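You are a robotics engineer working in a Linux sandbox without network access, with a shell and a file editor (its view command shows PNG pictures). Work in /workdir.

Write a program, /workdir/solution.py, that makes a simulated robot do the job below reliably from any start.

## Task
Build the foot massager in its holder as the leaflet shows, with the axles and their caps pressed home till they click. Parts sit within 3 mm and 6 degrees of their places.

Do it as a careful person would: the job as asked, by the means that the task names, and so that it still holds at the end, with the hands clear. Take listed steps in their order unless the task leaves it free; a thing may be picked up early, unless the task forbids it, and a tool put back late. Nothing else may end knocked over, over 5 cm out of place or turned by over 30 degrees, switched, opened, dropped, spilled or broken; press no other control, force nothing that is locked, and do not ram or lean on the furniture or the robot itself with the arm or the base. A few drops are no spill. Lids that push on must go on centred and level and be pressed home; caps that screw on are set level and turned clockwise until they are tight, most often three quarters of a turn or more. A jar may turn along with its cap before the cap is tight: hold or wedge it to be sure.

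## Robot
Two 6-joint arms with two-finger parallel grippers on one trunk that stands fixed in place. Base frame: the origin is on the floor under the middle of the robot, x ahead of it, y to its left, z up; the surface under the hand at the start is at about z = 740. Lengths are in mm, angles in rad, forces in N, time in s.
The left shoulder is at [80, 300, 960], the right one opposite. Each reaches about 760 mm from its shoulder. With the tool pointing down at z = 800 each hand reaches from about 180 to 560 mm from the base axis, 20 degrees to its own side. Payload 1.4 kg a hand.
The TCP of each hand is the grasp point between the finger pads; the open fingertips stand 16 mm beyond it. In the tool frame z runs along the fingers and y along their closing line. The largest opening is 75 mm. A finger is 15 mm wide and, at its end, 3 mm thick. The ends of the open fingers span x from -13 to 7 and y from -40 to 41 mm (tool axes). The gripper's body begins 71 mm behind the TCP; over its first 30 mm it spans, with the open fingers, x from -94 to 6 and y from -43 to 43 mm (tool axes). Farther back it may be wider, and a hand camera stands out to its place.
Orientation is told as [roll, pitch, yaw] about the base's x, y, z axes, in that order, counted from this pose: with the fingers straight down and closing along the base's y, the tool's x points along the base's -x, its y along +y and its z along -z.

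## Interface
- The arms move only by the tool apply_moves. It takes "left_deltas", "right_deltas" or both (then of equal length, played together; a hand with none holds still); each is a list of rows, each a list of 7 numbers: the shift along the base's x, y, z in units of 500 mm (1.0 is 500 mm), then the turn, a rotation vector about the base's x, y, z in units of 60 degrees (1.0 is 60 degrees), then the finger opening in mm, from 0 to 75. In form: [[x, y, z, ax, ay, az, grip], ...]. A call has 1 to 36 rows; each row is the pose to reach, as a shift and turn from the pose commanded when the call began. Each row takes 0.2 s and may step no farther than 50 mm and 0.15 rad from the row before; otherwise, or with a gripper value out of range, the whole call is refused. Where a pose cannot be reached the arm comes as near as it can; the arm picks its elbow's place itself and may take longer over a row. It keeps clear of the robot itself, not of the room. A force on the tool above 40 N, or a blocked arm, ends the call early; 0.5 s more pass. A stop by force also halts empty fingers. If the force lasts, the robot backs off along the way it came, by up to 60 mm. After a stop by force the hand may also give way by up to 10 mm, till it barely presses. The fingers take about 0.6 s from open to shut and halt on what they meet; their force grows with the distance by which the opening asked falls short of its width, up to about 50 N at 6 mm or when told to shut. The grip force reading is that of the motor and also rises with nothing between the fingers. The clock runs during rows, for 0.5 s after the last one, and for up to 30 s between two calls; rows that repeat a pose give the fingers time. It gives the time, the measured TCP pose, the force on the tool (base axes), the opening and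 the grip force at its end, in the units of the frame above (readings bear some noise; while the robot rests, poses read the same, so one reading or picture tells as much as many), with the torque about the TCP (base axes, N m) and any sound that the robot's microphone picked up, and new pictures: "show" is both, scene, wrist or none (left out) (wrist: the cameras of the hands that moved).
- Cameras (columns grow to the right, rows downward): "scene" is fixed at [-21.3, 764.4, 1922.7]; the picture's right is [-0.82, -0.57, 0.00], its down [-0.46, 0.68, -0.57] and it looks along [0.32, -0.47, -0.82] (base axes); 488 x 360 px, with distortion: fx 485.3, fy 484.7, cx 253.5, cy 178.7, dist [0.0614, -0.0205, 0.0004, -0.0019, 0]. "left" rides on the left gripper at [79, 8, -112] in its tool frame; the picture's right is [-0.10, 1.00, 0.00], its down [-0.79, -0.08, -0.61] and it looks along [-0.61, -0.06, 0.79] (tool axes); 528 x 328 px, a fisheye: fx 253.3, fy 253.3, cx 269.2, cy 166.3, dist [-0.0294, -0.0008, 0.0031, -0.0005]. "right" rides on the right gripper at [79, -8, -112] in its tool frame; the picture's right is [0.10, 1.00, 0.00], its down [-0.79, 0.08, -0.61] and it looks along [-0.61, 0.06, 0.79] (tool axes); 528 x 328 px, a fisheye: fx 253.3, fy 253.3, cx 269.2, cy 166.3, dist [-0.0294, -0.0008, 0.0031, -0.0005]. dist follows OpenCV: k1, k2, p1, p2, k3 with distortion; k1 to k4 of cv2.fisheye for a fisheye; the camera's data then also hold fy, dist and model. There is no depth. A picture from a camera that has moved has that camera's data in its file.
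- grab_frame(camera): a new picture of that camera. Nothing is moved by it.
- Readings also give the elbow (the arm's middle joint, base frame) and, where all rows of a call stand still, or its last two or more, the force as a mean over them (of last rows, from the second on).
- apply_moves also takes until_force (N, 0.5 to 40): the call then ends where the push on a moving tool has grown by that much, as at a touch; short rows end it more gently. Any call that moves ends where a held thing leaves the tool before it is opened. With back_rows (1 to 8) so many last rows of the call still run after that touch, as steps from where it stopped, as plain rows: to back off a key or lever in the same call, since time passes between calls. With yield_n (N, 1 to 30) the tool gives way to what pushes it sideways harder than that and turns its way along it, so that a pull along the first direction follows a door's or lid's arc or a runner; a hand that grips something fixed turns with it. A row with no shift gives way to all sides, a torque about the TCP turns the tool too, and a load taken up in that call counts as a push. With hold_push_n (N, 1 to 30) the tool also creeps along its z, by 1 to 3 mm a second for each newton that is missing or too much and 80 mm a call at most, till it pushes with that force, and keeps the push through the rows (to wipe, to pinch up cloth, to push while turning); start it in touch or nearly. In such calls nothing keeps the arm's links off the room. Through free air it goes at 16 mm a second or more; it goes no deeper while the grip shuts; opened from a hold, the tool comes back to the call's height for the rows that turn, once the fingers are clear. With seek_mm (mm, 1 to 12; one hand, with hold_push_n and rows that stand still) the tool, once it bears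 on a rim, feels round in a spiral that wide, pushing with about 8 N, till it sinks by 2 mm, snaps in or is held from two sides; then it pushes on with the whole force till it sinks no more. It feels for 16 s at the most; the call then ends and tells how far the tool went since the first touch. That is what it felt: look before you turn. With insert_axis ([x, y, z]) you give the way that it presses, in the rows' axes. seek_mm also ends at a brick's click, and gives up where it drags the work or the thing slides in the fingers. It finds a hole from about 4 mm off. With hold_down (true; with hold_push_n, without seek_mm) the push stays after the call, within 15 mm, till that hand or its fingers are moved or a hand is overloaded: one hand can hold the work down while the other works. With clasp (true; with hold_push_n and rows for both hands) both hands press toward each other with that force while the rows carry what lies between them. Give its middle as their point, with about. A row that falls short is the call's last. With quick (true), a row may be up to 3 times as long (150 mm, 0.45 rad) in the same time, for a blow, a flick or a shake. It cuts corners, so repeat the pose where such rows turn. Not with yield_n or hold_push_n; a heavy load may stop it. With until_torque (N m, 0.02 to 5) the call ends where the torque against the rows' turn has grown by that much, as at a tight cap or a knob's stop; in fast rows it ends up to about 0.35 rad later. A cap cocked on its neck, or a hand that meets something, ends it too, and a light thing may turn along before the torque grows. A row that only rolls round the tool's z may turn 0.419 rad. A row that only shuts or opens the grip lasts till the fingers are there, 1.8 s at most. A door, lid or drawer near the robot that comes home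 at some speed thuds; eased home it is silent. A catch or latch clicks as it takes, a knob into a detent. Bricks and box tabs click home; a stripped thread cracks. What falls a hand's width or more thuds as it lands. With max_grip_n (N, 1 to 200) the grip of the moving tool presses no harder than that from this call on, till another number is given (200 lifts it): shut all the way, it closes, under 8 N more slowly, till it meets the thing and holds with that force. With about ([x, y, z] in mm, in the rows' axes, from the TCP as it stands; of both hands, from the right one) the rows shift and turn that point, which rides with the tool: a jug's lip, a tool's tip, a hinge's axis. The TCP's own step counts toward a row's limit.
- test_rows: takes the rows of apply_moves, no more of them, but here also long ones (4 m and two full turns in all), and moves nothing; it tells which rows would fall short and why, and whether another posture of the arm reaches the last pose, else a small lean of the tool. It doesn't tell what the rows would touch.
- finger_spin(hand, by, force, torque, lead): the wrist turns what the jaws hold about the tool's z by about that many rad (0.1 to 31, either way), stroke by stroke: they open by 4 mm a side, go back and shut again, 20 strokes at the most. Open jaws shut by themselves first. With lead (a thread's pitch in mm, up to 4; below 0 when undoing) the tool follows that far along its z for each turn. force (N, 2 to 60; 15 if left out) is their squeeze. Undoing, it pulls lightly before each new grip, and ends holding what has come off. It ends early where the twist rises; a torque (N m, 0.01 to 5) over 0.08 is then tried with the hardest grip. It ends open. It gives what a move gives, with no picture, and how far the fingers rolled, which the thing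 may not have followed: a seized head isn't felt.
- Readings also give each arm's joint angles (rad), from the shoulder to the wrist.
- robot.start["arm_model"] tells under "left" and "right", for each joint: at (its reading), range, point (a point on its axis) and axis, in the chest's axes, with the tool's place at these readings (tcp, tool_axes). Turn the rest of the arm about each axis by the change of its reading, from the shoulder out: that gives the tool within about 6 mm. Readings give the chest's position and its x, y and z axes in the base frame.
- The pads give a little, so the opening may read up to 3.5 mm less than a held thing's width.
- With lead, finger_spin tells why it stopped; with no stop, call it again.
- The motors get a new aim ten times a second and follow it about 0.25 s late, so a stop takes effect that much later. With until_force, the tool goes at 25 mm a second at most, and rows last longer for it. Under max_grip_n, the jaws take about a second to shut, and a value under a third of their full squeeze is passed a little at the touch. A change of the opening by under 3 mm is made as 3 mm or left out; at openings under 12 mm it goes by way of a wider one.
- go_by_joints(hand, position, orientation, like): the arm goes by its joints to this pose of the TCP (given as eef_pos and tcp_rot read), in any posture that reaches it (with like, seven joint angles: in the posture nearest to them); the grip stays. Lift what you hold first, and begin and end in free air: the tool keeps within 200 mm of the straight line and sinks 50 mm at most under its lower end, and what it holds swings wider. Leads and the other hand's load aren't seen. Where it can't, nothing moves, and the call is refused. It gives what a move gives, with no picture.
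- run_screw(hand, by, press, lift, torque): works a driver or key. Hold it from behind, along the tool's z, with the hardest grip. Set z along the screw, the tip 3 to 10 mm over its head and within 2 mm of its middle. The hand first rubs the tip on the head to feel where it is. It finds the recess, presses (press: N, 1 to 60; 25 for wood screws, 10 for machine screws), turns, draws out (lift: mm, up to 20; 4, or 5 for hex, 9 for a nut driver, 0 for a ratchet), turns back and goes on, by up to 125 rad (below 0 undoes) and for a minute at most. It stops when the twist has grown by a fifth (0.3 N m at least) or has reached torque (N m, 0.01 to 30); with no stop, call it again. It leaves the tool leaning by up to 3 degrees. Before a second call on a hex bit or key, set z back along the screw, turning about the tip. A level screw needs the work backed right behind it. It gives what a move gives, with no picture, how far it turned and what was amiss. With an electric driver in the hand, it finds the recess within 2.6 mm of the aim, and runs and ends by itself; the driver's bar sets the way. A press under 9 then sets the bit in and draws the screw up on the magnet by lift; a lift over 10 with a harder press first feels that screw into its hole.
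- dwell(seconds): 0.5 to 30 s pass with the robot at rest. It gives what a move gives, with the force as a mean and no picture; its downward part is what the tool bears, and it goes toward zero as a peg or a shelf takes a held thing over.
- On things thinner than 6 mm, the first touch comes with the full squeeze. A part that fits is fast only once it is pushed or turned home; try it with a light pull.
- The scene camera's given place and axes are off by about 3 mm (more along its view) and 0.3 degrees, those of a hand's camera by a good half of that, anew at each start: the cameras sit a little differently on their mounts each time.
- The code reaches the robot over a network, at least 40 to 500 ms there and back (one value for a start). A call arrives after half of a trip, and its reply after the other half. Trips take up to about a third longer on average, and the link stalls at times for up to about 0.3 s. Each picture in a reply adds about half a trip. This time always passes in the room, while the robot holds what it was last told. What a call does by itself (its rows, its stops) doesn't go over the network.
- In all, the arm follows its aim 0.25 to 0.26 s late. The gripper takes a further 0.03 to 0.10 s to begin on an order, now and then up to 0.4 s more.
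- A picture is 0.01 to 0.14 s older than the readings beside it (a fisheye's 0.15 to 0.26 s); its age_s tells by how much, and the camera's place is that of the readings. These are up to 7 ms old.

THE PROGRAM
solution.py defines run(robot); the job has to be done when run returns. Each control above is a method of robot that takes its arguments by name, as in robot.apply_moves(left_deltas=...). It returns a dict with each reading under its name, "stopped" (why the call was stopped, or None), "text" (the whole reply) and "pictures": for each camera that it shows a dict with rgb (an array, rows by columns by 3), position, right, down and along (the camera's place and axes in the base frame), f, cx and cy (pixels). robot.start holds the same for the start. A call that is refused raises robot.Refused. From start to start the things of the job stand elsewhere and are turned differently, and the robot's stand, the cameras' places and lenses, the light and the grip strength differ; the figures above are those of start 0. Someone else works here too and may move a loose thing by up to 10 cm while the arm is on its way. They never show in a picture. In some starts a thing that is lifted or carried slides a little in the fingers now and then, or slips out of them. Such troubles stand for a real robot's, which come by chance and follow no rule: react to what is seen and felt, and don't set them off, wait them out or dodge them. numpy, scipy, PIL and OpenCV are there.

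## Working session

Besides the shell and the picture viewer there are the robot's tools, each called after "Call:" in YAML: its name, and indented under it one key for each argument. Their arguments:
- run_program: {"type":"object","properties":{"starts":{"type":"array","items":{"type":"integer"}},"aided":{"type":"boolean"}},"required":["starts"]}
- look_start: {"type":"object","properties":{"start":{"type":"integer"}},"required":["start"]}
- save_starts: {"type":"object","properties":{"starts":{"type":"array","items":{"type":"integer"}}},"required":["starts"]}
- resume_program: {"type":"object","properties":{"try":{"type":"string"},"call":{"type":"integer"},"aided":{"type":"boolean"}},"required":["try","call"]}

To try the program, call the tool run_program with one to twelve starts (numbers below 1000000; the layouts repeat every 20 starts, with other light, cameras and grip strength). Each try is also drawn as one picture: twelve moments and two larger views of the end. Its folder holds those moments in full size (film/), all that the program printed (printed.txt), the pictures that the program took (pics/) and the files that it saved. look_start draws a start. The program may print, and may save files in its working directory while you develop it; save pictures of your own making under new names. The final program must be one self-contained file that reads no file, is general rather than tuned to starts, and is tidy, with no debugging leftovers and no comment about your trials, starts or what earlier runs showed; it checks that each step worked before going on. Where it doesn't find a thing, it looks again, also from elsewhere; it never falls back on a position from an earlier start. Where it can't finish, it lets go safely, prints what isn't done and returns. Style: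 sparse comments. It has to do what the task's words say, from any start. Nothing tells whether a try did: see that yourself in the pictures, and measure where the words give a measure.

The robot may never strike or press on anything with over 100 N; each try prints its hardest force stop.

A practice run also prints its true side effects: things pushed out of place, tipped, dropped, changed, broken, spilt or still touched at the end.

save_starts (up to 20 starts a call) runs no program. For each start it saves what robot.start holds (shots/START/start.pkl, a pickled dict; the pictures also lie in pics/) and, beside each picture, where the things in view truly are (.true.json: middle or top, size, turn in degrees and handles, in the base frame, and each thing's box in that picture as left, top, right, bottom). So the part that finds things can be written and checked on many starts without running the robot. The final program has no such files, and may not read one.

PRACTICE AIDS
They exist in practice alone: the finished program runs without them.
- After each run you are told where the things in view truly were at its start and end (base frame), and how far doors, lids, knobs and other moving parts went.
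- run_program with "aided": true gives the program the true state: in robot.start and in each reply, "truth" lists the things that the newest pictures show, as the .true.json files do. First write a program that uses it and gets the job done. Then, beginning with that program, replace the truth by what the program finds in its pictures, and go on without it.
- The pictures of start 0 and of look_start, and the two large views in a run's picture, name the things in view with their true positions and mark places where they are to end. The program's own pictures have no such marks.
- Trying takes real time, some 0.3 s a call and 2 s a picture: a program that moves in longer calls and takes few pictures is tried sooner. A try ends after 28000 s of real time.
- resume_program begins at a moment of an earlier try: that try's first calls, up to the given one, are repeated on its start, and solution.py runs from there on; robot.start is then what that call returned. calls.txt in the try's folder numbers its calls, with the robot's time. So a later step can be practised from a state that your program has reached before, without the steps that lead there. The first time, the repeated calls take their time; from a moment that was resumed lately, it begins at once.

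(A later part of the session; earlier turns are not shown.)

View /tmp/a.png

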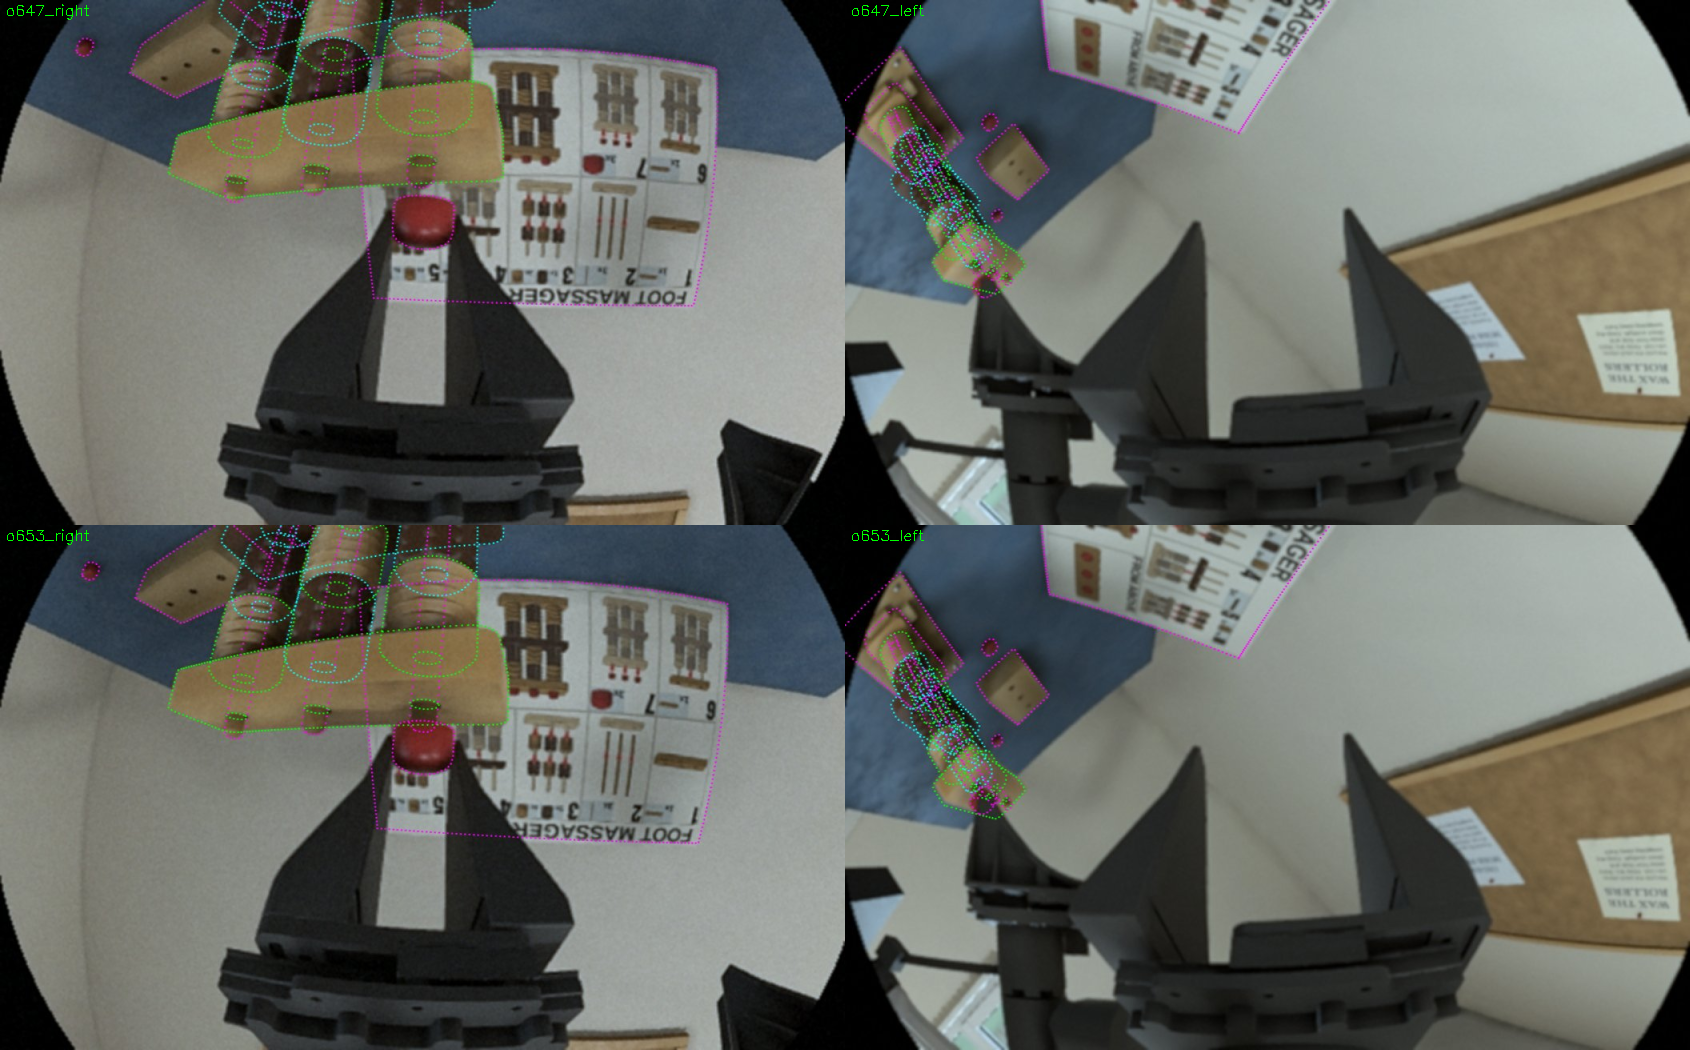

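```bash
cd /workdir && wc -l src/*.py && cat build.py dev.py exp4.py
```

```text
  114 src/10_geometry.py
   93 src/20_shapes.py
  136 src/30_camera.py
   91 src/40_kinematics.py
  418 src/50_map.py
  140 src/60_arm.py
  248 src/70_rig.py
  224 src/80_plan.py
  508 src/90_job.py
 1972 total
import glob,sys,base64,zlib
def source(upto='99'):
    return '\n\n\n'.join(open(f).read().strip('\n') for f in sorted(glob.glob('/workdir/src/*.py')) if f.split('/')[-1][:2]<=upto)+'\n'
if __name__=='__main__':
    s=source()
    for extra in sys.argv[1:]:
        if extra.endswith('.pkl'): s+='\n\nimport base64,zlib,io\nSTATE=io.BytesIO(zlib.decompress(base64.b64decode(%r)))\n'%base64.b64encode(zlib.compress(open(extra,'rb').read()))
        else: s+='\n\n'+open(extra).read()
    open('/workdir/solution.py','w').write(s)
    compile(s,'solution.py','exec')
    open('/workdir/lib.py','w').write(source())
    print(len(s.split('\n')),'lines')
# ---- development aids (never part of the final program)
import pickle, time
np.set_printoptions(precision=2, suppress=True, linewidth=200)
_out = open('log.txt', 'w', buffering=1)
def log(*a): print(*a, file=_out)
def overlay(M, view, k=2):
    M.stage(view)
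    im = cv2.resize(np.clip(view.rgb[..., ::-1], 0, 255).astype(np.uint8), None, fx=k, fy=k, interpolation=cv2.INTER_CUBIC)
    for t in view.things:
        c = (0, 255, 0) if t.kind in (RIBBED, END) else (255, 255, 0) if t.kind in (KNOBBED, RAIL) else (255, 0, 255)
        if t.clash > .15: c = (0, 0, 255)
        for h in t.hulls() + [carry(t.frame, h) for h in t.kind.holes]:
            p = view.project(outline(h, view.eye, 0.005)[0])
            for a in np.rint(((p + .5) * k - .5) * 8).astype(np.int32)[::2]: cv2.circle(im, tuple(map(int, a)), 4, c, -1, cv2.LINE_AA, 3)
    return im
CAP_CALLS, CAP_WALL = 1100, 4200
class Spy:
    def __init__(s, robot):
        s.r, s.start, s.Refused, s.n, s.last = robot, robot.start, robot.Refused, 0, robot.start
    def __getattr__(s, name):
        def call(**kw):
            if s.n > CAP_CALLS or time.time() - T0 > CAP_WALL: raise RuntimeError('ABORT')
            o = getattr(s.r, name)(**kw); s.n += 1
            if name != 'grab_frame': s.last = o
            if 'truth' in o: s.truth = o['truth']
            extra = [l for l in o['text'].split('\n') if l and not l.startswith(('left_', 'right_', 'clock', 'chest', 'left joints', 'right joints', 'stops so'))] if name != 'grab_frame' else []
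            extra += [k for k in o if not k.startswith(('left', 'right', 'clock', 'chest', 'text', 'stopped', 'pictures', 'truth', 'heard', 'stops so'))] if name != 'grab_frame' else []
            if extra or o.get('stopped'): log('   #%d' % s.n, extra)
            return o
        return call
_measure = Rig.measure
def measure(self, *mounts, **kw):
    t0 = time.process_time()
    before = [m.frame.copy() for m in mounts]
    views = _measure(self, *mounts, **kw)
    for v, b in zip(views, before):
        name = getattr(v.mount, 'side', 'scene')
        cv2.imwrite('o%03d_%s.jpg' % (self.robot.n, name), overlay(self.map, v), [cv2.IMWRITE_JPEG_QUALITY, 85])
        g = gap(v.mount.frame, b); load = getattr(v.mount, 'load', None)
        log('  look #%d %s moved %s %.2fdeg sup %s %s %.1fs' % (self.robot.n, name, g[:3].round(1), np.degrees(norm(g[3:])),
              ''.join('%d' % min(9, t.support * 10) for t in v.things), '' if not load else 'load %s %s %.2f' % (load.local[:3, 3].round(1), (load.local[:3, 2] * 57).round(1), load.support), time.process_time() - t0))
    return views
Rig.measure = measure
_look = Rig.look
def look(self, mount):
    old = set(self.map.things)
    views = _look(self, mount)
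    text = ''.join(' +%s%s' % (t.kind.name[:3], t.place[:2].round()) for t in self.map.things if t not in old) + ''.join(' -%s%s' % (t.kind.name[:3], t.place[:2].round()) for t in old if t not in self.map.things)
    if text: log('  MAP #%d' % self.robot.n, text if len(text) < 200 else len(self.map.things))
    return views
Rig.look = look

_settle = Rig.settle
def settle(self, arm, goal, point, slack, *more):
    n = self.robot.n; miss = lambda: (lever(arm.frame[:3, :3] @ point) @ gap(goal, arm.frame)) * [1, 1, 1, 57, 57, 57]
    m0 = miss(); ok = _settle(self, arm, goal, point, slack, *more)
    log('  settle #%d' % self.robot.n, ok, self.robot.n - n, 'calls', m0.round(1), '->', miss().round(1))
    return ok
Rig.settle = settle

_send = Rig.send
TRACE = []
def send(self, arm, aims, *a, **kw):
    q0, a0 = arm.q.copy(), arm.aim.copy()
    try: return _send(self, arm, aims, *a, **kw)
    finally:
        print(self.robot.n, arm.side, len(aims), 'daim', ((arm.aim - a0) * 1000).round(1), 'dq', ((arm.q - q0) * 1000).round(1), 'lag', ((arm.aim - arm.q) * 1000).round(), 'F', arm.force, 'tau', tau(self, arm), 'q', arm.q, file=_moves)
_moves = open('moves.txt', 'w', buffering=1)
Rig.send = send

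def tau(job, arm):
    o = job.robot.last
    return -arm.jacobian(arm.q).T @ np.r_[np.array(o.get(arm.side + '_mean force', o[arm.side + '_force'])) / 1000, o[arm.side + '_moment']]

T0 = time.time()
KINDS = dict(RIBBED=RIBBED, KNOBBED=KNOBBED, END=END, RAIL=RAIL, CAP=CAP, AXLE=AXLE, HOLDER=HOLDER, STAND=STAND, LEAFLET=LEAFLET)
def checkpoint(job):
    log('CHECKPOINT', job.robot.n, 'clock', job.robot.last['clock'], 'wall %.0f cpu %.0f' % (time.time() - T0, time.process_time()))
    def enc(o):
        if isinstance(o, Kind): return ('kind', [k for k, v in KINDS.items() if v is o][0])
        if isinstance(o, Spy): return ('robot',)
        if type(o).__name__ in ('Job', 'Map', 'Arm', 'Thing', 'Seat', 'Planner'):
            if id(o) not in table: table[id(o)] = None; table[id(o)] = (type(o).__name__, {k: enc(v) for k, v in vars(o).items()})
            return ('obj', id(o))
        if isinstance(o, list): return ('list', [enc(v) for v in o])
        return ('raw', o)
    table = {}; root = enc(job)
    pickle.dump((root, table, job.robot.n), open('state%04d.pkl' % job.robot.n, 'wb'))
def restore(path, robot):
    root, table, n = pickle.load(open(path, 'rb') if isinstance(path, str) else path)
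    objs = {k: object.__new__(globals()[c]) for k, (c, _) in table.items()}
    def dec(e): return KINDS[e[1]] if e[0] == 'kind' else robot if e[0] == 'robot' else objs[e[1]] if e[0] == 'obj' else [dec(v) for v in e[1]] if e[0] == 'list' else e[1]
    for k, (c, v) in table.items(): vars(objs[k]).update({a: dec(b) for a, b in v.items()})
    if robot: robot.n = n
    return dec(root)

def wrap(cls, name, after=None, before=None):
    inner = getattr(cls, name)
    def outer(self, *a, **kw):
        if before: before(self, *a)
        out = inner(self, *a, **kw)
        if after: after(self, out, *a)
        return out
    setattr(cls, name, outer)
wrap(Job, 'advance', before=lambda j, seat: checkpoint(j))
wrap(Job, 'set_aside', before=lambda j, part: (checkpoint(j), log('ASIDE', part.kind.name, part.place.round())))
wrap(Job, 'take', lambda j, o, arm, *a: log('  width', arm.width, 'in hand', arm.load.local[:3, 3], arm.load.local[:3, 2], round(arm.load.support, 2)))
wrap(Planner, 'fetch', lambda p, o, parts, seat, *a: log('PLAN #%d' % p.rig.robot.n, seat, o[0].side, o[1].place.round(), o[2][:3, 2]))
wrap(Planner, 'deliver', lambda p, o, arm, *a: o[0] == 'fit' or log('RELAY', o[0], o[0] == 'leave' and (o[1] @ arm.load.local)[:3, 3].round()))
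wrap(Planner, 'meeting', lambda p, o, arm, *a: log('MEET', o[0][:3, 3].round(), o[0][:3, 2], o[1][:3, 3].round(), o[1][:3, 2]))
wrap(Job, 'survey', lambda j, o: log('SURVEY #%d' % j.robot.n, {f: len(j.map.of(f)) for f in [*STOCK, 'leaflet']}, sum(t.kind is RIBBED for t in j.map.things)))
Job.off = lambda j, arm, seat: carry(inverse(j.mouth(seat)), arm.load.place).round(1)
Job.offp = lambda j, arm, seat: carry(inverse(j.mouth(seat, True)), arm.load.place)[:2].round(1)
wrap(Job, 'dip', lambda j, o, arm, seat, *a: log('  dipped #%d' % j.robot.n, j.off(arm, seat), j.offp(arm, seat), 'F', arm.force))
wrap(Job, 'true_up', lambda j, o, arm, seat: j.robot.n > j.n0 and log('  trued #%d' % j.robot.n, j.robot.n - j.n0, j.offp(arm, seat), 'F', arm.force), before=lambda j, *a: setattr(j, 'n0', j.robot.n))
wrap(Planner, 'take_over', lambda p, o, part: log('TAKEOVER', o[1].side, o[0][:3, 2]))
wrap(Job, 'press', lambda j, o, arm, seat: log('  pressed #%d' % j.robot.n, o, arm.might(arm.q[None]), j.off(arm, seat), j.offp(arm, seat), lean(arm.load.frame).round(1), 'F', arm.force))
wrap(Job, 'inspect', lambda j, o, step: log('  seated', *[str(j.offset(s).round(1)) + '%.1f' % s.part.support for s in step], '' if step[0].kind is AXLE else 'tips ' + ' '.join(str(j.offset(s)[:2].round(1)) for s in j.steps[0])))
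wrap(Job, 'redo', before=lambda j, seat: log('REDO #%d' % j.robot.n, seat, j.offset(seat).round(1)))
wrap(Map, 'register', lambda M, o, views, body, spread: o and log('  registered', getattr(body, 'side', 'thing'), o[1][:3].round(1), np.degrees(o[1][3:]).round(1)))
_print = print
def print(*a, **kw):
    if 'file' not in kw: _print('SAY', *a, file=_out)
    _print(*a, **kw)
PULSES = open('pulses.txt', 'w', buffering=1)
def _pulse(arm, o, step): arm.lastpulse = (arm.q.copy(), arm.aim - arm.q, o[1] - arm.q)
wrap(Arm, 'pulse', _pulse)
wrap(Arm, 'learn', before=lambda arm, step, went: _print(arm.sign, *np.r_[np.concatenate(arm.lastpulse), step, went, arm.drag(arm.q), arm.weight(arm.q)].round(5), file=PULSES))
SHADE = open('shade.txt', 'w', buffering=1)
def _judge(M, o, view, thing):
    if thing.kind.family in SHADES and not thing.parent and (M.bare(view, thing, 2.5) or 0) < 0.15 and unit(view.eye - thing.place)[2] > 0.6:
        points, outward = outline(thing.hulls()[0], view.eye, 2.0 / view.focal[0])
        top = thing.hulls()[0].mean(0); top[2] = 2 * top[2] - TABLE
        inner, outer = view.project(top + (points - top) * [0.55, 0.55, 0]), view.project(points + 12 * outward)
        clear = (view.pick(view.blue | ~view.valid, inner, 1) == 0) & (view.pick(view.robot, inner) == 0) & (view.pick(view.crowd, inner) == 1)
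        cl = view.pick(view.blue, outer) > 0
        if clear.sum() > 5 and cl.sum() > 5:
            own = [np.percentile(view.pick(view.rgb[..., k], inner)[clear], 60) for k in range(3)]
            cloth = [np.percentile(view.pick(view.rgb[..., k], outer)[cl], 70) for k in range(3)]
            _print(id(thing), thing.kind.family, getattr(view.mount, 'side', 'scene'), *thing.place[:2].round(), round(norm(view.eye - thing.place)), *np.round(own + cloth), *np.median(view.rgb[view.blue], 0).round(), file=SHADE)
wrap(Map, 'judge', _judge)
def run(robot):
    import traceback
    job = restore(STATE, Spy(robot)) if 'STATE' in globals() else Job(Spy(robot))
    try:
        try: job.build(); print('DONE')
        except Trouble as e: log(traceback.format_exc()); print('FAILED', e)
        job.withdraw()
    except Exception as e:
        log(traceback.format_exc()); print('FAILED', e)
    log('END wall %.0f cpu %.0f' % (time.time() - T0, time.process_time()))
```

```bash
cd /workdir && cat src/10*.py src/20*.py src/30*.py
```

```text
"""Builds the foot massager: axles, rollers, rail, rollers, end board and caps, as the leaflet shows."""
import contextlib
import functools
import itertools

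import cv2
import numpy as np
from scipy.spatial.distance import cdist
from scipy.spatial.transform import Rotation

TABLE = 740.0
UP = np.array([0.0, 0.0, 1.0])
DOWN = np.diag([-1.0, 1.0, -1.0])


class Trouble(Exception):
    """A step did not work."""


class Blocked(Trouble):
    """An arm finds no free way."""


class Missing(Trouble):
    """A part is not where it should be."""


def norm(v):
    return np.linalg.norm(v, axis=-1)


def unit(v):
    return v / (norm(v)[..., None] + 1e-12)


def turn(axis, angle):
    c, s = np.cos(angle), np.sin(angle)
    rot = np.zeros(np.shape(angle) + (3, 3))
    i, j = (axis + 1) % 3, (axis + 2) % 3
    rot[..., axis, axis] = 1
    rot[..., i, i] = rot[..., j, j] = c
    rot[..., j, i], rot[..., i, j] = s, -s
    return rot


def spin(vector):
    return Rotation.from_rotvec(vector).as_matrix()


def pose(place, rot=np.eye(3)):
    place = np.asarray(place, float)
    out = np.zeros(np.broadcast_shapes(place.shape[:-1], rot.shape[:-2]) + (4, 4))
    out[..., :3, :3], out[..., :3, 3], out[..., 3, 3] = rot, place, 1
    return out


def inverse(frame):
    return np.linalg.inv(frame)


def carry(frame, points):
    return np.asarray(points, float) @ np.swapaxes(frame[..., :3, :3], -1, -2) + (
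        frame[..., None, :3, 3] if frame.ndim > 2 else frame[:3, 3])


def bump(frame, step):
    """The frame shifted by step[:3] and turned about its own origin by step[3:]."""
    step = np.asarray(step, float)
    return pose(frame[..., :3, 3] + step[..., :3], spin(step[..., 3:]) @ frame[..., :3, :3])


def shifted(frame, shift):
    return pose(frame[..., :3, 3] + shift, frame[..., :3, :3])


def gap(frame, other):
    """The step that bumps other onto frame."""
    rot = frame[..., :3, :3] @ np.swapaxes(other[..., :3, :3], -1, -2)
    return np.concatenate([frame[..., :3, 3] - other[..., :3, 3], Rotation.from_matrix(rot).as_rotvec()], -1)


def standing(x, y, yaw=0.0, z=TABLE):
    return pose(np.stack(np.broadcast_arrays(x, y, z), -1), turn(2, yaw))


def heading(frame):
    return np.arctan2(frame[..., 1, 0], frame[..., 0, 0])


def lean(frame):
    return np.degrees(np.arccos(np.clip(frame[..., 2, 2], -1, 1)))


def tool(yaw, tilt):
    """Fingers leaning from straight down toward the heading yaw by tilt, their closing line level."""
    return turn(2, yaw) @ turn(1, -np.radians(tilt)) @ DOWN


def grid(*axes):
    return np.array(list(itertools.product(*axes)), float)


def lathe(profile, n=32):
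    a = np.arange(n) * 2 * np.pi / n
    return np.vstack([np.c_[r * np.cos(a), r * np.sin(a), np.full(n, z)] for r, z in profile])


def slab(length, width, bottom, top, corner):
    a = np.concatenate([np.linspace(0.001, 1.57, 5) + k * np.pi / 2 for k in range(4)])
    way = np.c_[np.cos(a), np.sin(a)]
    rim = np.sign(way) * [length / 2 - corner, width / 2 - corner] + corner * way
    return np.vstack([np.c_[rim, np.full(len(rim), z)] for z in (bottom, top)])


# Each kind has its origin in the middle of its underside. A block is (half length, half width, corner, bottom, top).
PITCH, STAND_PITCH = 46.0, 48.0
BASE_TOP, AXLE_LENGTH, AXLE_DEPTH = 23.7, 224.0, 14.0
LEAFLET_SLOPE = pose([0, 0, 0], turn(1, -np.radians(61)))


class Kind:
    def __init__(self, name, family, hulls, block, holes=(), colour="wood"):
        self.name, self.family, self.hulls, self.block, self.colour = name, family, hulls, block, colour
        self.holes = [lathe([(radius, z)]) + [x, 0, 0] for x, z, radius in holes]
        self.height = block[4]


def three_holes(z, radius):
    return [(k * PITCH, z, radius) for k in (-1, 0, 1)]


RIBBED = Kind("ribbed roller", "roller", [lathe([(15.5, 0.6), (18.9, 3.8), (18.9, 38.0), (15.5, 41.6)])],
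              (19, 19, 19, 0, 42), [(0, 40.5, 5.5)])
KNOBBED = Kind("knobbed roller", "roller", [lathe([(15.3, 0.4), (18.0, 5.0), (18.0, 37.0), (15.3, 41.6)])],
               (19, 19, 19, 0, 42), [(0, 40.7, 5.5)])
END = Kind("end board", "board", [slab(150.3, 50.2, 0, 17.8, 8)], (75, 25, 8, 0, 18), three_holes(17.7, 5.3))
RAIL = Kind("middle rail", "board", [slab(150.3, 50.2, 0, 13.8, 8)], (75, 25, 8, 0, 14), three_holes(13.8, 5.2))
CAP = Kind("cap", "cap", [lathe([(10.5, 0), (10.9, 0.6), (10.9, 10), (10.3, 12.3), (8.8, 14), (5, 15.8)])],
           (11, 11, 11, 0, 16), colour="red")
AXLE = Kind("axle", "axle", [lathe([(3.3, 0), (5, 2), (5, AXLE_LENGTH - 2), (3.3, AXLE_LENGTH)])],
            (5, 5, 5, 0, AXLE_LENGTH))
HOLDER = Kind("holder", "holder", [slab(209.1, 94.8, 0, 5.6, 0.5), slab(150, 50, 6, BASE_TOP, 8)],
              (105, 48, 1, 0, 24), three_holes(BASE_TOP, 5.1))
STAND = Kind("axle stand", "stand", [slab(149.5, 79.8, 0, 39.7, 2)], (75, 40, 1, 0, 40))
LEAFLET = Kind("leaflet", "leaflet", [grid((1, 298.5), (-211, 211), (0,))], (300, 213, 1, -60, 2), colour="white")
STOCK, SURPLUS = {"holder": 1, "stand": 1, "board": 2, "roller": 12, "cap": 3, "axle": 3}, 3
ANY_WAY = standing(0, 0, np.radians(np.arange(0, 180, 5)), 0)
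UPRIGHT = [(HOLDER, standing(0, 0, np.radians([86, 90, 94]), 0)), (STAND, ANY_WAY), (END, ANY_WAY),
           (RIBBED, ANY_WAY[:1]), (CAP, ANY_WAY[:1])]
FITTINGS = (HOLDER, STAND)
SHADES = {"roller": (KNOBBED, RIBBED), "board": (RAIL, END)}

# The robot's shelf, trunk and shoulders.
FIXTURES = [(pose([40, 0, 800]), (124, 444, 1, 0, 58)), (pose([0, 0, 800]), (45, 45, 45, 0, 900)),
            (pose([60, 300, 800]), (62, 62, 62, 0, 215)), (pose([60, -300, 800]), (62, 62, 62, 0, 215))]


def shelved(eye, rays):
    """Whether the rays from eye meet the robot's shelf."""
    ends = [(corner - eye) / (rays + 1e-9) for corner in ([-84, -444, 800], [166, 444, 860])]
    return np.minimum(*ends).max(-1).clip(0) < np.maximum(*ends).min(-1)


def hand_hulls(opening):
    """Fingers and gripper body in the tool frame."""
    hulls = [grid((-94, 8), (-46, 46), (-101, -66))]
    for side in (-1, 1):
        tip, waist, root = (grid((x, 7), (side * opening / 2, side * (opening / 2 + thick)), depths)
                            for x, thick, depths in ((-9, 3, (16,)), (-25, 8, (-12,)), (-92, 30, (-56, -68))))
        hulls += [np.vstack([tip, waist]), np.vstack([waist, root])]
    return hulls


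@functools.lru_cache(None)
def hand_balls(opening, sign):
    """Spheres (x, y, z, radius) that cover the hand in the tool frame."""
    balls = []
    for z, far, radius in ((13.5, -9, 2.5), (9, -11, 2.5), (4, -14, 3), (-2, -18, 3.5), (-9, -23, 4.5), (-18, -33, 6),
                           (-29, -48, 8), (-42, -66, 11), (-56, -90, 14)):
        for x in np.linspace(far + radius, 7 - radius, int((7 - far) / radius / 1.5)):
            balls += [(x, side * (opening / 2 + radius), z, radius) for side in (-1, 1)]
    balls += [(x, y, -80, 15) for x in np.linspace(-81, -7, 6) for y in np.linspace(-32, 32, 5)]
    balls += [(-72, y, -105, 22) for y in (-20, 0, 20)] + [(-44, 0, z, 33) for z in (-105, -130, -155, -180)]
    balls += [(x, -8 * sign, -123, 8) for x in range(-5, 80, 12)] + [(87, -8 * sign, -122, 18)]
    return np.array(balls)


def kind_balls(kind):
    half, width, _, bottom, top = kind.block
    if kind.family == "board":
        points, radius = grid(np.linspace(-66, 66, 12), np.linspace(-16, 16, 4), (top / 2,)), 9
    else:
        radius = min(width, top / 2)
        points = grid((0,), (0,), np.linspace(radius, top - radius, int(top / radius / 1.5)))
        if kind is CAP:
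            points = lathe([(4, 7)], 6)
    return np.c_[points, np.full(len(points), radius)]


def block_distance(points, block):
    half, width, corner, bottom, top = block
    flat = np.abs(points[..., :2]) - [half - corner, width - corner]
    side = norm(np.maximum(flat, 0)) + np.minimum(flat.max(-1), 0) - corner
    over = np.abs(points[..., 2] - (top + bottom) / 2) - (top - bottom) / 2
    return np.hypot(np.maximum(side, 0), np.maximum(over, 0)) + np.minimum(np.maximum(side, over), 0)


def outline(hull, eye, spacing):
    """Points along the contour of a convex body seen from eye, and the outward directions there."""
    rays = hull - eye
    along = unit(rays.mean(0))
    u = unit(np.cross(along, [0.3, 0.5, 0.81]))
    flat = rays @ np.c_[u, np.cross(along, u)] / np.maximum(rays @ along, 1)[:, None]
    order = cv2.convexHull((flat * 1000).astype(np.float32), returnPoints=False)[:, 0]
    order = np.r_[order, order[0]]
    way = np.r_[0, np.cumsum(norm(np.diff(unit(rays[order]), axis=0)))]
    marks = np.linspace(0, way[-1], max(10, int(way[-1] / spacing)), endpoint=False)

    def at(s):
        return np.stack([np.interp(s % way[-1], way, hull[order, k]) for k in range(3)], 1)

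    points = at(marks)
    outward = unit(np.cross(at(marks + 0.003) - at(marks - 0.003), points - eye))
    return points, outward * np.sign(np.sum(outward * (points - hull.mean(0))))


class View:
    """One picture: its lens, its place on its mount and its pixels sorted by colour."""

    def __init__(self, picture, mount, offset):
        self.mount, self.offset, self.frame = mount, offset, None
        self.focal = np.array([picture["f"], picture.get("fy", picture["f"])])
        self.centre = np.array([picture["cx"], picture["cy"]])
        self.dist = np.r_[picture.get("dist", []), np.zeros(5)]
        self.fisheye = picture.get("model") == "fisheye"
        rgb = np.asarray(picture["rgb"], np.float32)
        self.shape = rgb.shape[:2]
        cloth = rgb[rgb[..., 2] > rgb[..., 0] + 4]
        cloth = np.median(cloth, 0) if len(cloth) > 2000 else np.array([76.0, 88.0, 101.0])
        balance = np.array([66.0, 86.0, 106.0]) / cloth
        self.rgb = rgb * np.clip(balance / balance[1], [0.78, 1, 1], [1, 1, 1.2]).astype(np.float32)
        self.light = self.rgb.mean(2)
        self.warmth = self.rgb[..., 0] - self.rgb[..., 2]
        red, green, blue = cv2.split(cv2.GaussianBlur(self.rgb, (0, 0), 0.7))
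        warm = (red - blue) / (red + blue + 12)
        rows, cols = np.indices(self.shape)
        self.valid = np.hypot(cols - self.centre[0], rows - self.centre[1]) < (262 if self.fisheye else 1e4)
        glare = rgb[..., 0] > 190
        self.blue = (warm < -0.09) & ~glare & self.valid
        self.wood = (warm > 0.11) & self.valid
        self.red = self.wood & (red - green > 0.25 * (red + green + 12))
        self.cloth = np.median(self.light[self.blue]) if self.blue.any() else cloth[1]
        self.white = ~self.blue & (warm < 0.15) & (green > 0.9 * cloth[1]) & self.valid

    @property
    def eye(self):
        return self.frame[:3, 3]

    def project(self, points):
        v = (points - self.eye) @ self.frame[:3, :3]
        k = self.dist
        if self.fisheye:
            r = np.hypot(v[..., 0], v[..., 1]) + 1e-9
            t = np.minimum(np.arctan2(r, v[..., 2]), 1.6)
            s = t * t
            flat = v[..., :2] * (t * (1 + s * (k[0] + s * (k[1] + s * (k[2] + s * k[3])))) / r)[..., None]
        else:
            x, y = np.moveaxis(np.clip(v[..., :2] / np.maximum(v[..., 2:], 1), -1.2, 1.2), -1, 0)
            s = x * x + y * y
            g = 1 + s * (k[0] + s * (k[1] + s * k[4]))
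            flat = np.stack([x * g + 2 * k[2] * x * y + k[3] * (s + 2 * x * x),
                             y * g + 2 * k[3] * x * y + k[2] * (s + 2 * y * y)], -1)
        return flat * self.focal + self.centre

    def rays(self, pixels):
        aim = np.array(pixels, float)
        for _ in range(4):
            flat = (aim - self.centre) / self.focal
            t = norm(flat)[..., None] + 1e-9
            rays = np.concatenate([flat * np.sin(t) / t, np.cos(t)] if self.fisheye else [flat, t / t], -1)
            rays = rays @ self.frame[:3, :3].T
            aim += pixels - self.project(self.eye + 100 * rays)
        return rays

    def on_plane(self, pixels, z):
        rays = self.rays(pixels)
        return self.eye + rays * (z - self.eye[2]) / np.minimum(rays[..., 2:], -1e-3)

    def shelf(self):
        coarse = np.stack(np.meshgrid(np.arange(3.5, self.shape[1], 8), np.arange(3.5, self.shape[0], 8)), -1)
        hidden = cv2.dilate(shelved(self.eye, self.rays(coarse)).astype(np.uint8), np.ones((2, 2)))
        return cv2.resize(hidden, self.shape[::-1], interpolation=cv2.INTER_NEAREST)

    def pick(self, image, pixels, outside=0):
        col, row = np.moveaxis(np.rint(pixels).astype(int), -1, 0)
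        within = (col >= 0) & (row >= 0) & (col < self.shape[1]) & (row < self.shape[0])
        return np.where(within, image[row * within, col * within], outside)

    @staticmethod
    def smooth(image, pixels):
        pixels = pixels.astype(np.float32)
        return cv2.remap(image, pixels[..., 0], pixels[..., 1], cv2.INTER_LINEAR, borderMode=cv2.BORDER_REPLICATE)

    def covers(self, hull):
        middle = hull.mean(0)
        size = norm(hull - middle).max() / norm(middle - self.eye) * self.focal[0] * 1.3
        if unit(middle - self.eye) @ self.frame[:3, 2] < 0.05:
            return False
        return bool(np.all(np.abs(self.project(middle) - self.centre) < self.centre + size + 20))

    def paint(self, image, hull, value, grow=0):
        rim = np.rint(self.project(outline(hull, self.eye, 0.012)[0]) * 8).astype(np.int32)
        cv2.fillPoly(image, [rim], value, shift=3)
        if grow:
            cv2.polylines(image, [rim], True, value, 2 * grow + 1, shift=3)

    def edges(self, pixels, normals, reach, look):
        """Along each normal, the offset of the best edge of that look, and whether there is one."""
        steps = np.arange(-int(reach) - 3, int(reach) + 3.1, 0.5)
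        line = pixels[:, None] + steps[None, :, None] * normals[:, None]
        across = np.c_[-normals[:, 1], normals[:, 0]][:, None]
        light, warmth = (sum(self.smooth(image, line + k * across) for k in (-0.8, 0, 0.8)) / 3
                         for image in (self.light, self.warmth))
        rise = light[:, 7:-3] - light[:, 3:-7]
        fall = warmth[:, 3:-7] - warmth[:, 7:-3]
        inner, outer, steps = line[:, :-10], line[:, 10:], steps[5:-5]
        if look == "hole":
            strength = rise
            fits = (rise > 0.2 * light[:, 10:]) & (self.pick(self.wood, outer) > 0)
        elif look == "white":
            strength = -rise
            fits = (self.pick(self.white, inner) > 0) & (self.pick(self.blue, outer) > 0)
        else:
            strength = np.hypot(np.maximum(fall, 0), 0.45 * rise)
            own = self.red if look == "red" else self.wood
            fits = (self.pick(own, inner) > 0) & (self.pick(own | ~self.valid, outer, 1) == 0)
        a, b, c = strength[:, :-2], strength[:, 1:-1], strength[:, 2:]
        worth = (fits[:, 1:-1] & (b >= a) & (b >= c) & (b > 6)) * b * np.exp(-0.5 * (steps[1:-1] / reach) ** 2)
        best = np.arange(len(worth)), worth.argmax(1)
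        fine = 0.25 * (a[best] - c[best]) / np.minimum(a[best] - 2 * b[best] + c[best], -1e-6)
        return steps[1:-1][best[1]] + np.clip(fine, -0.3, 0.3), worth[best] > 0
```

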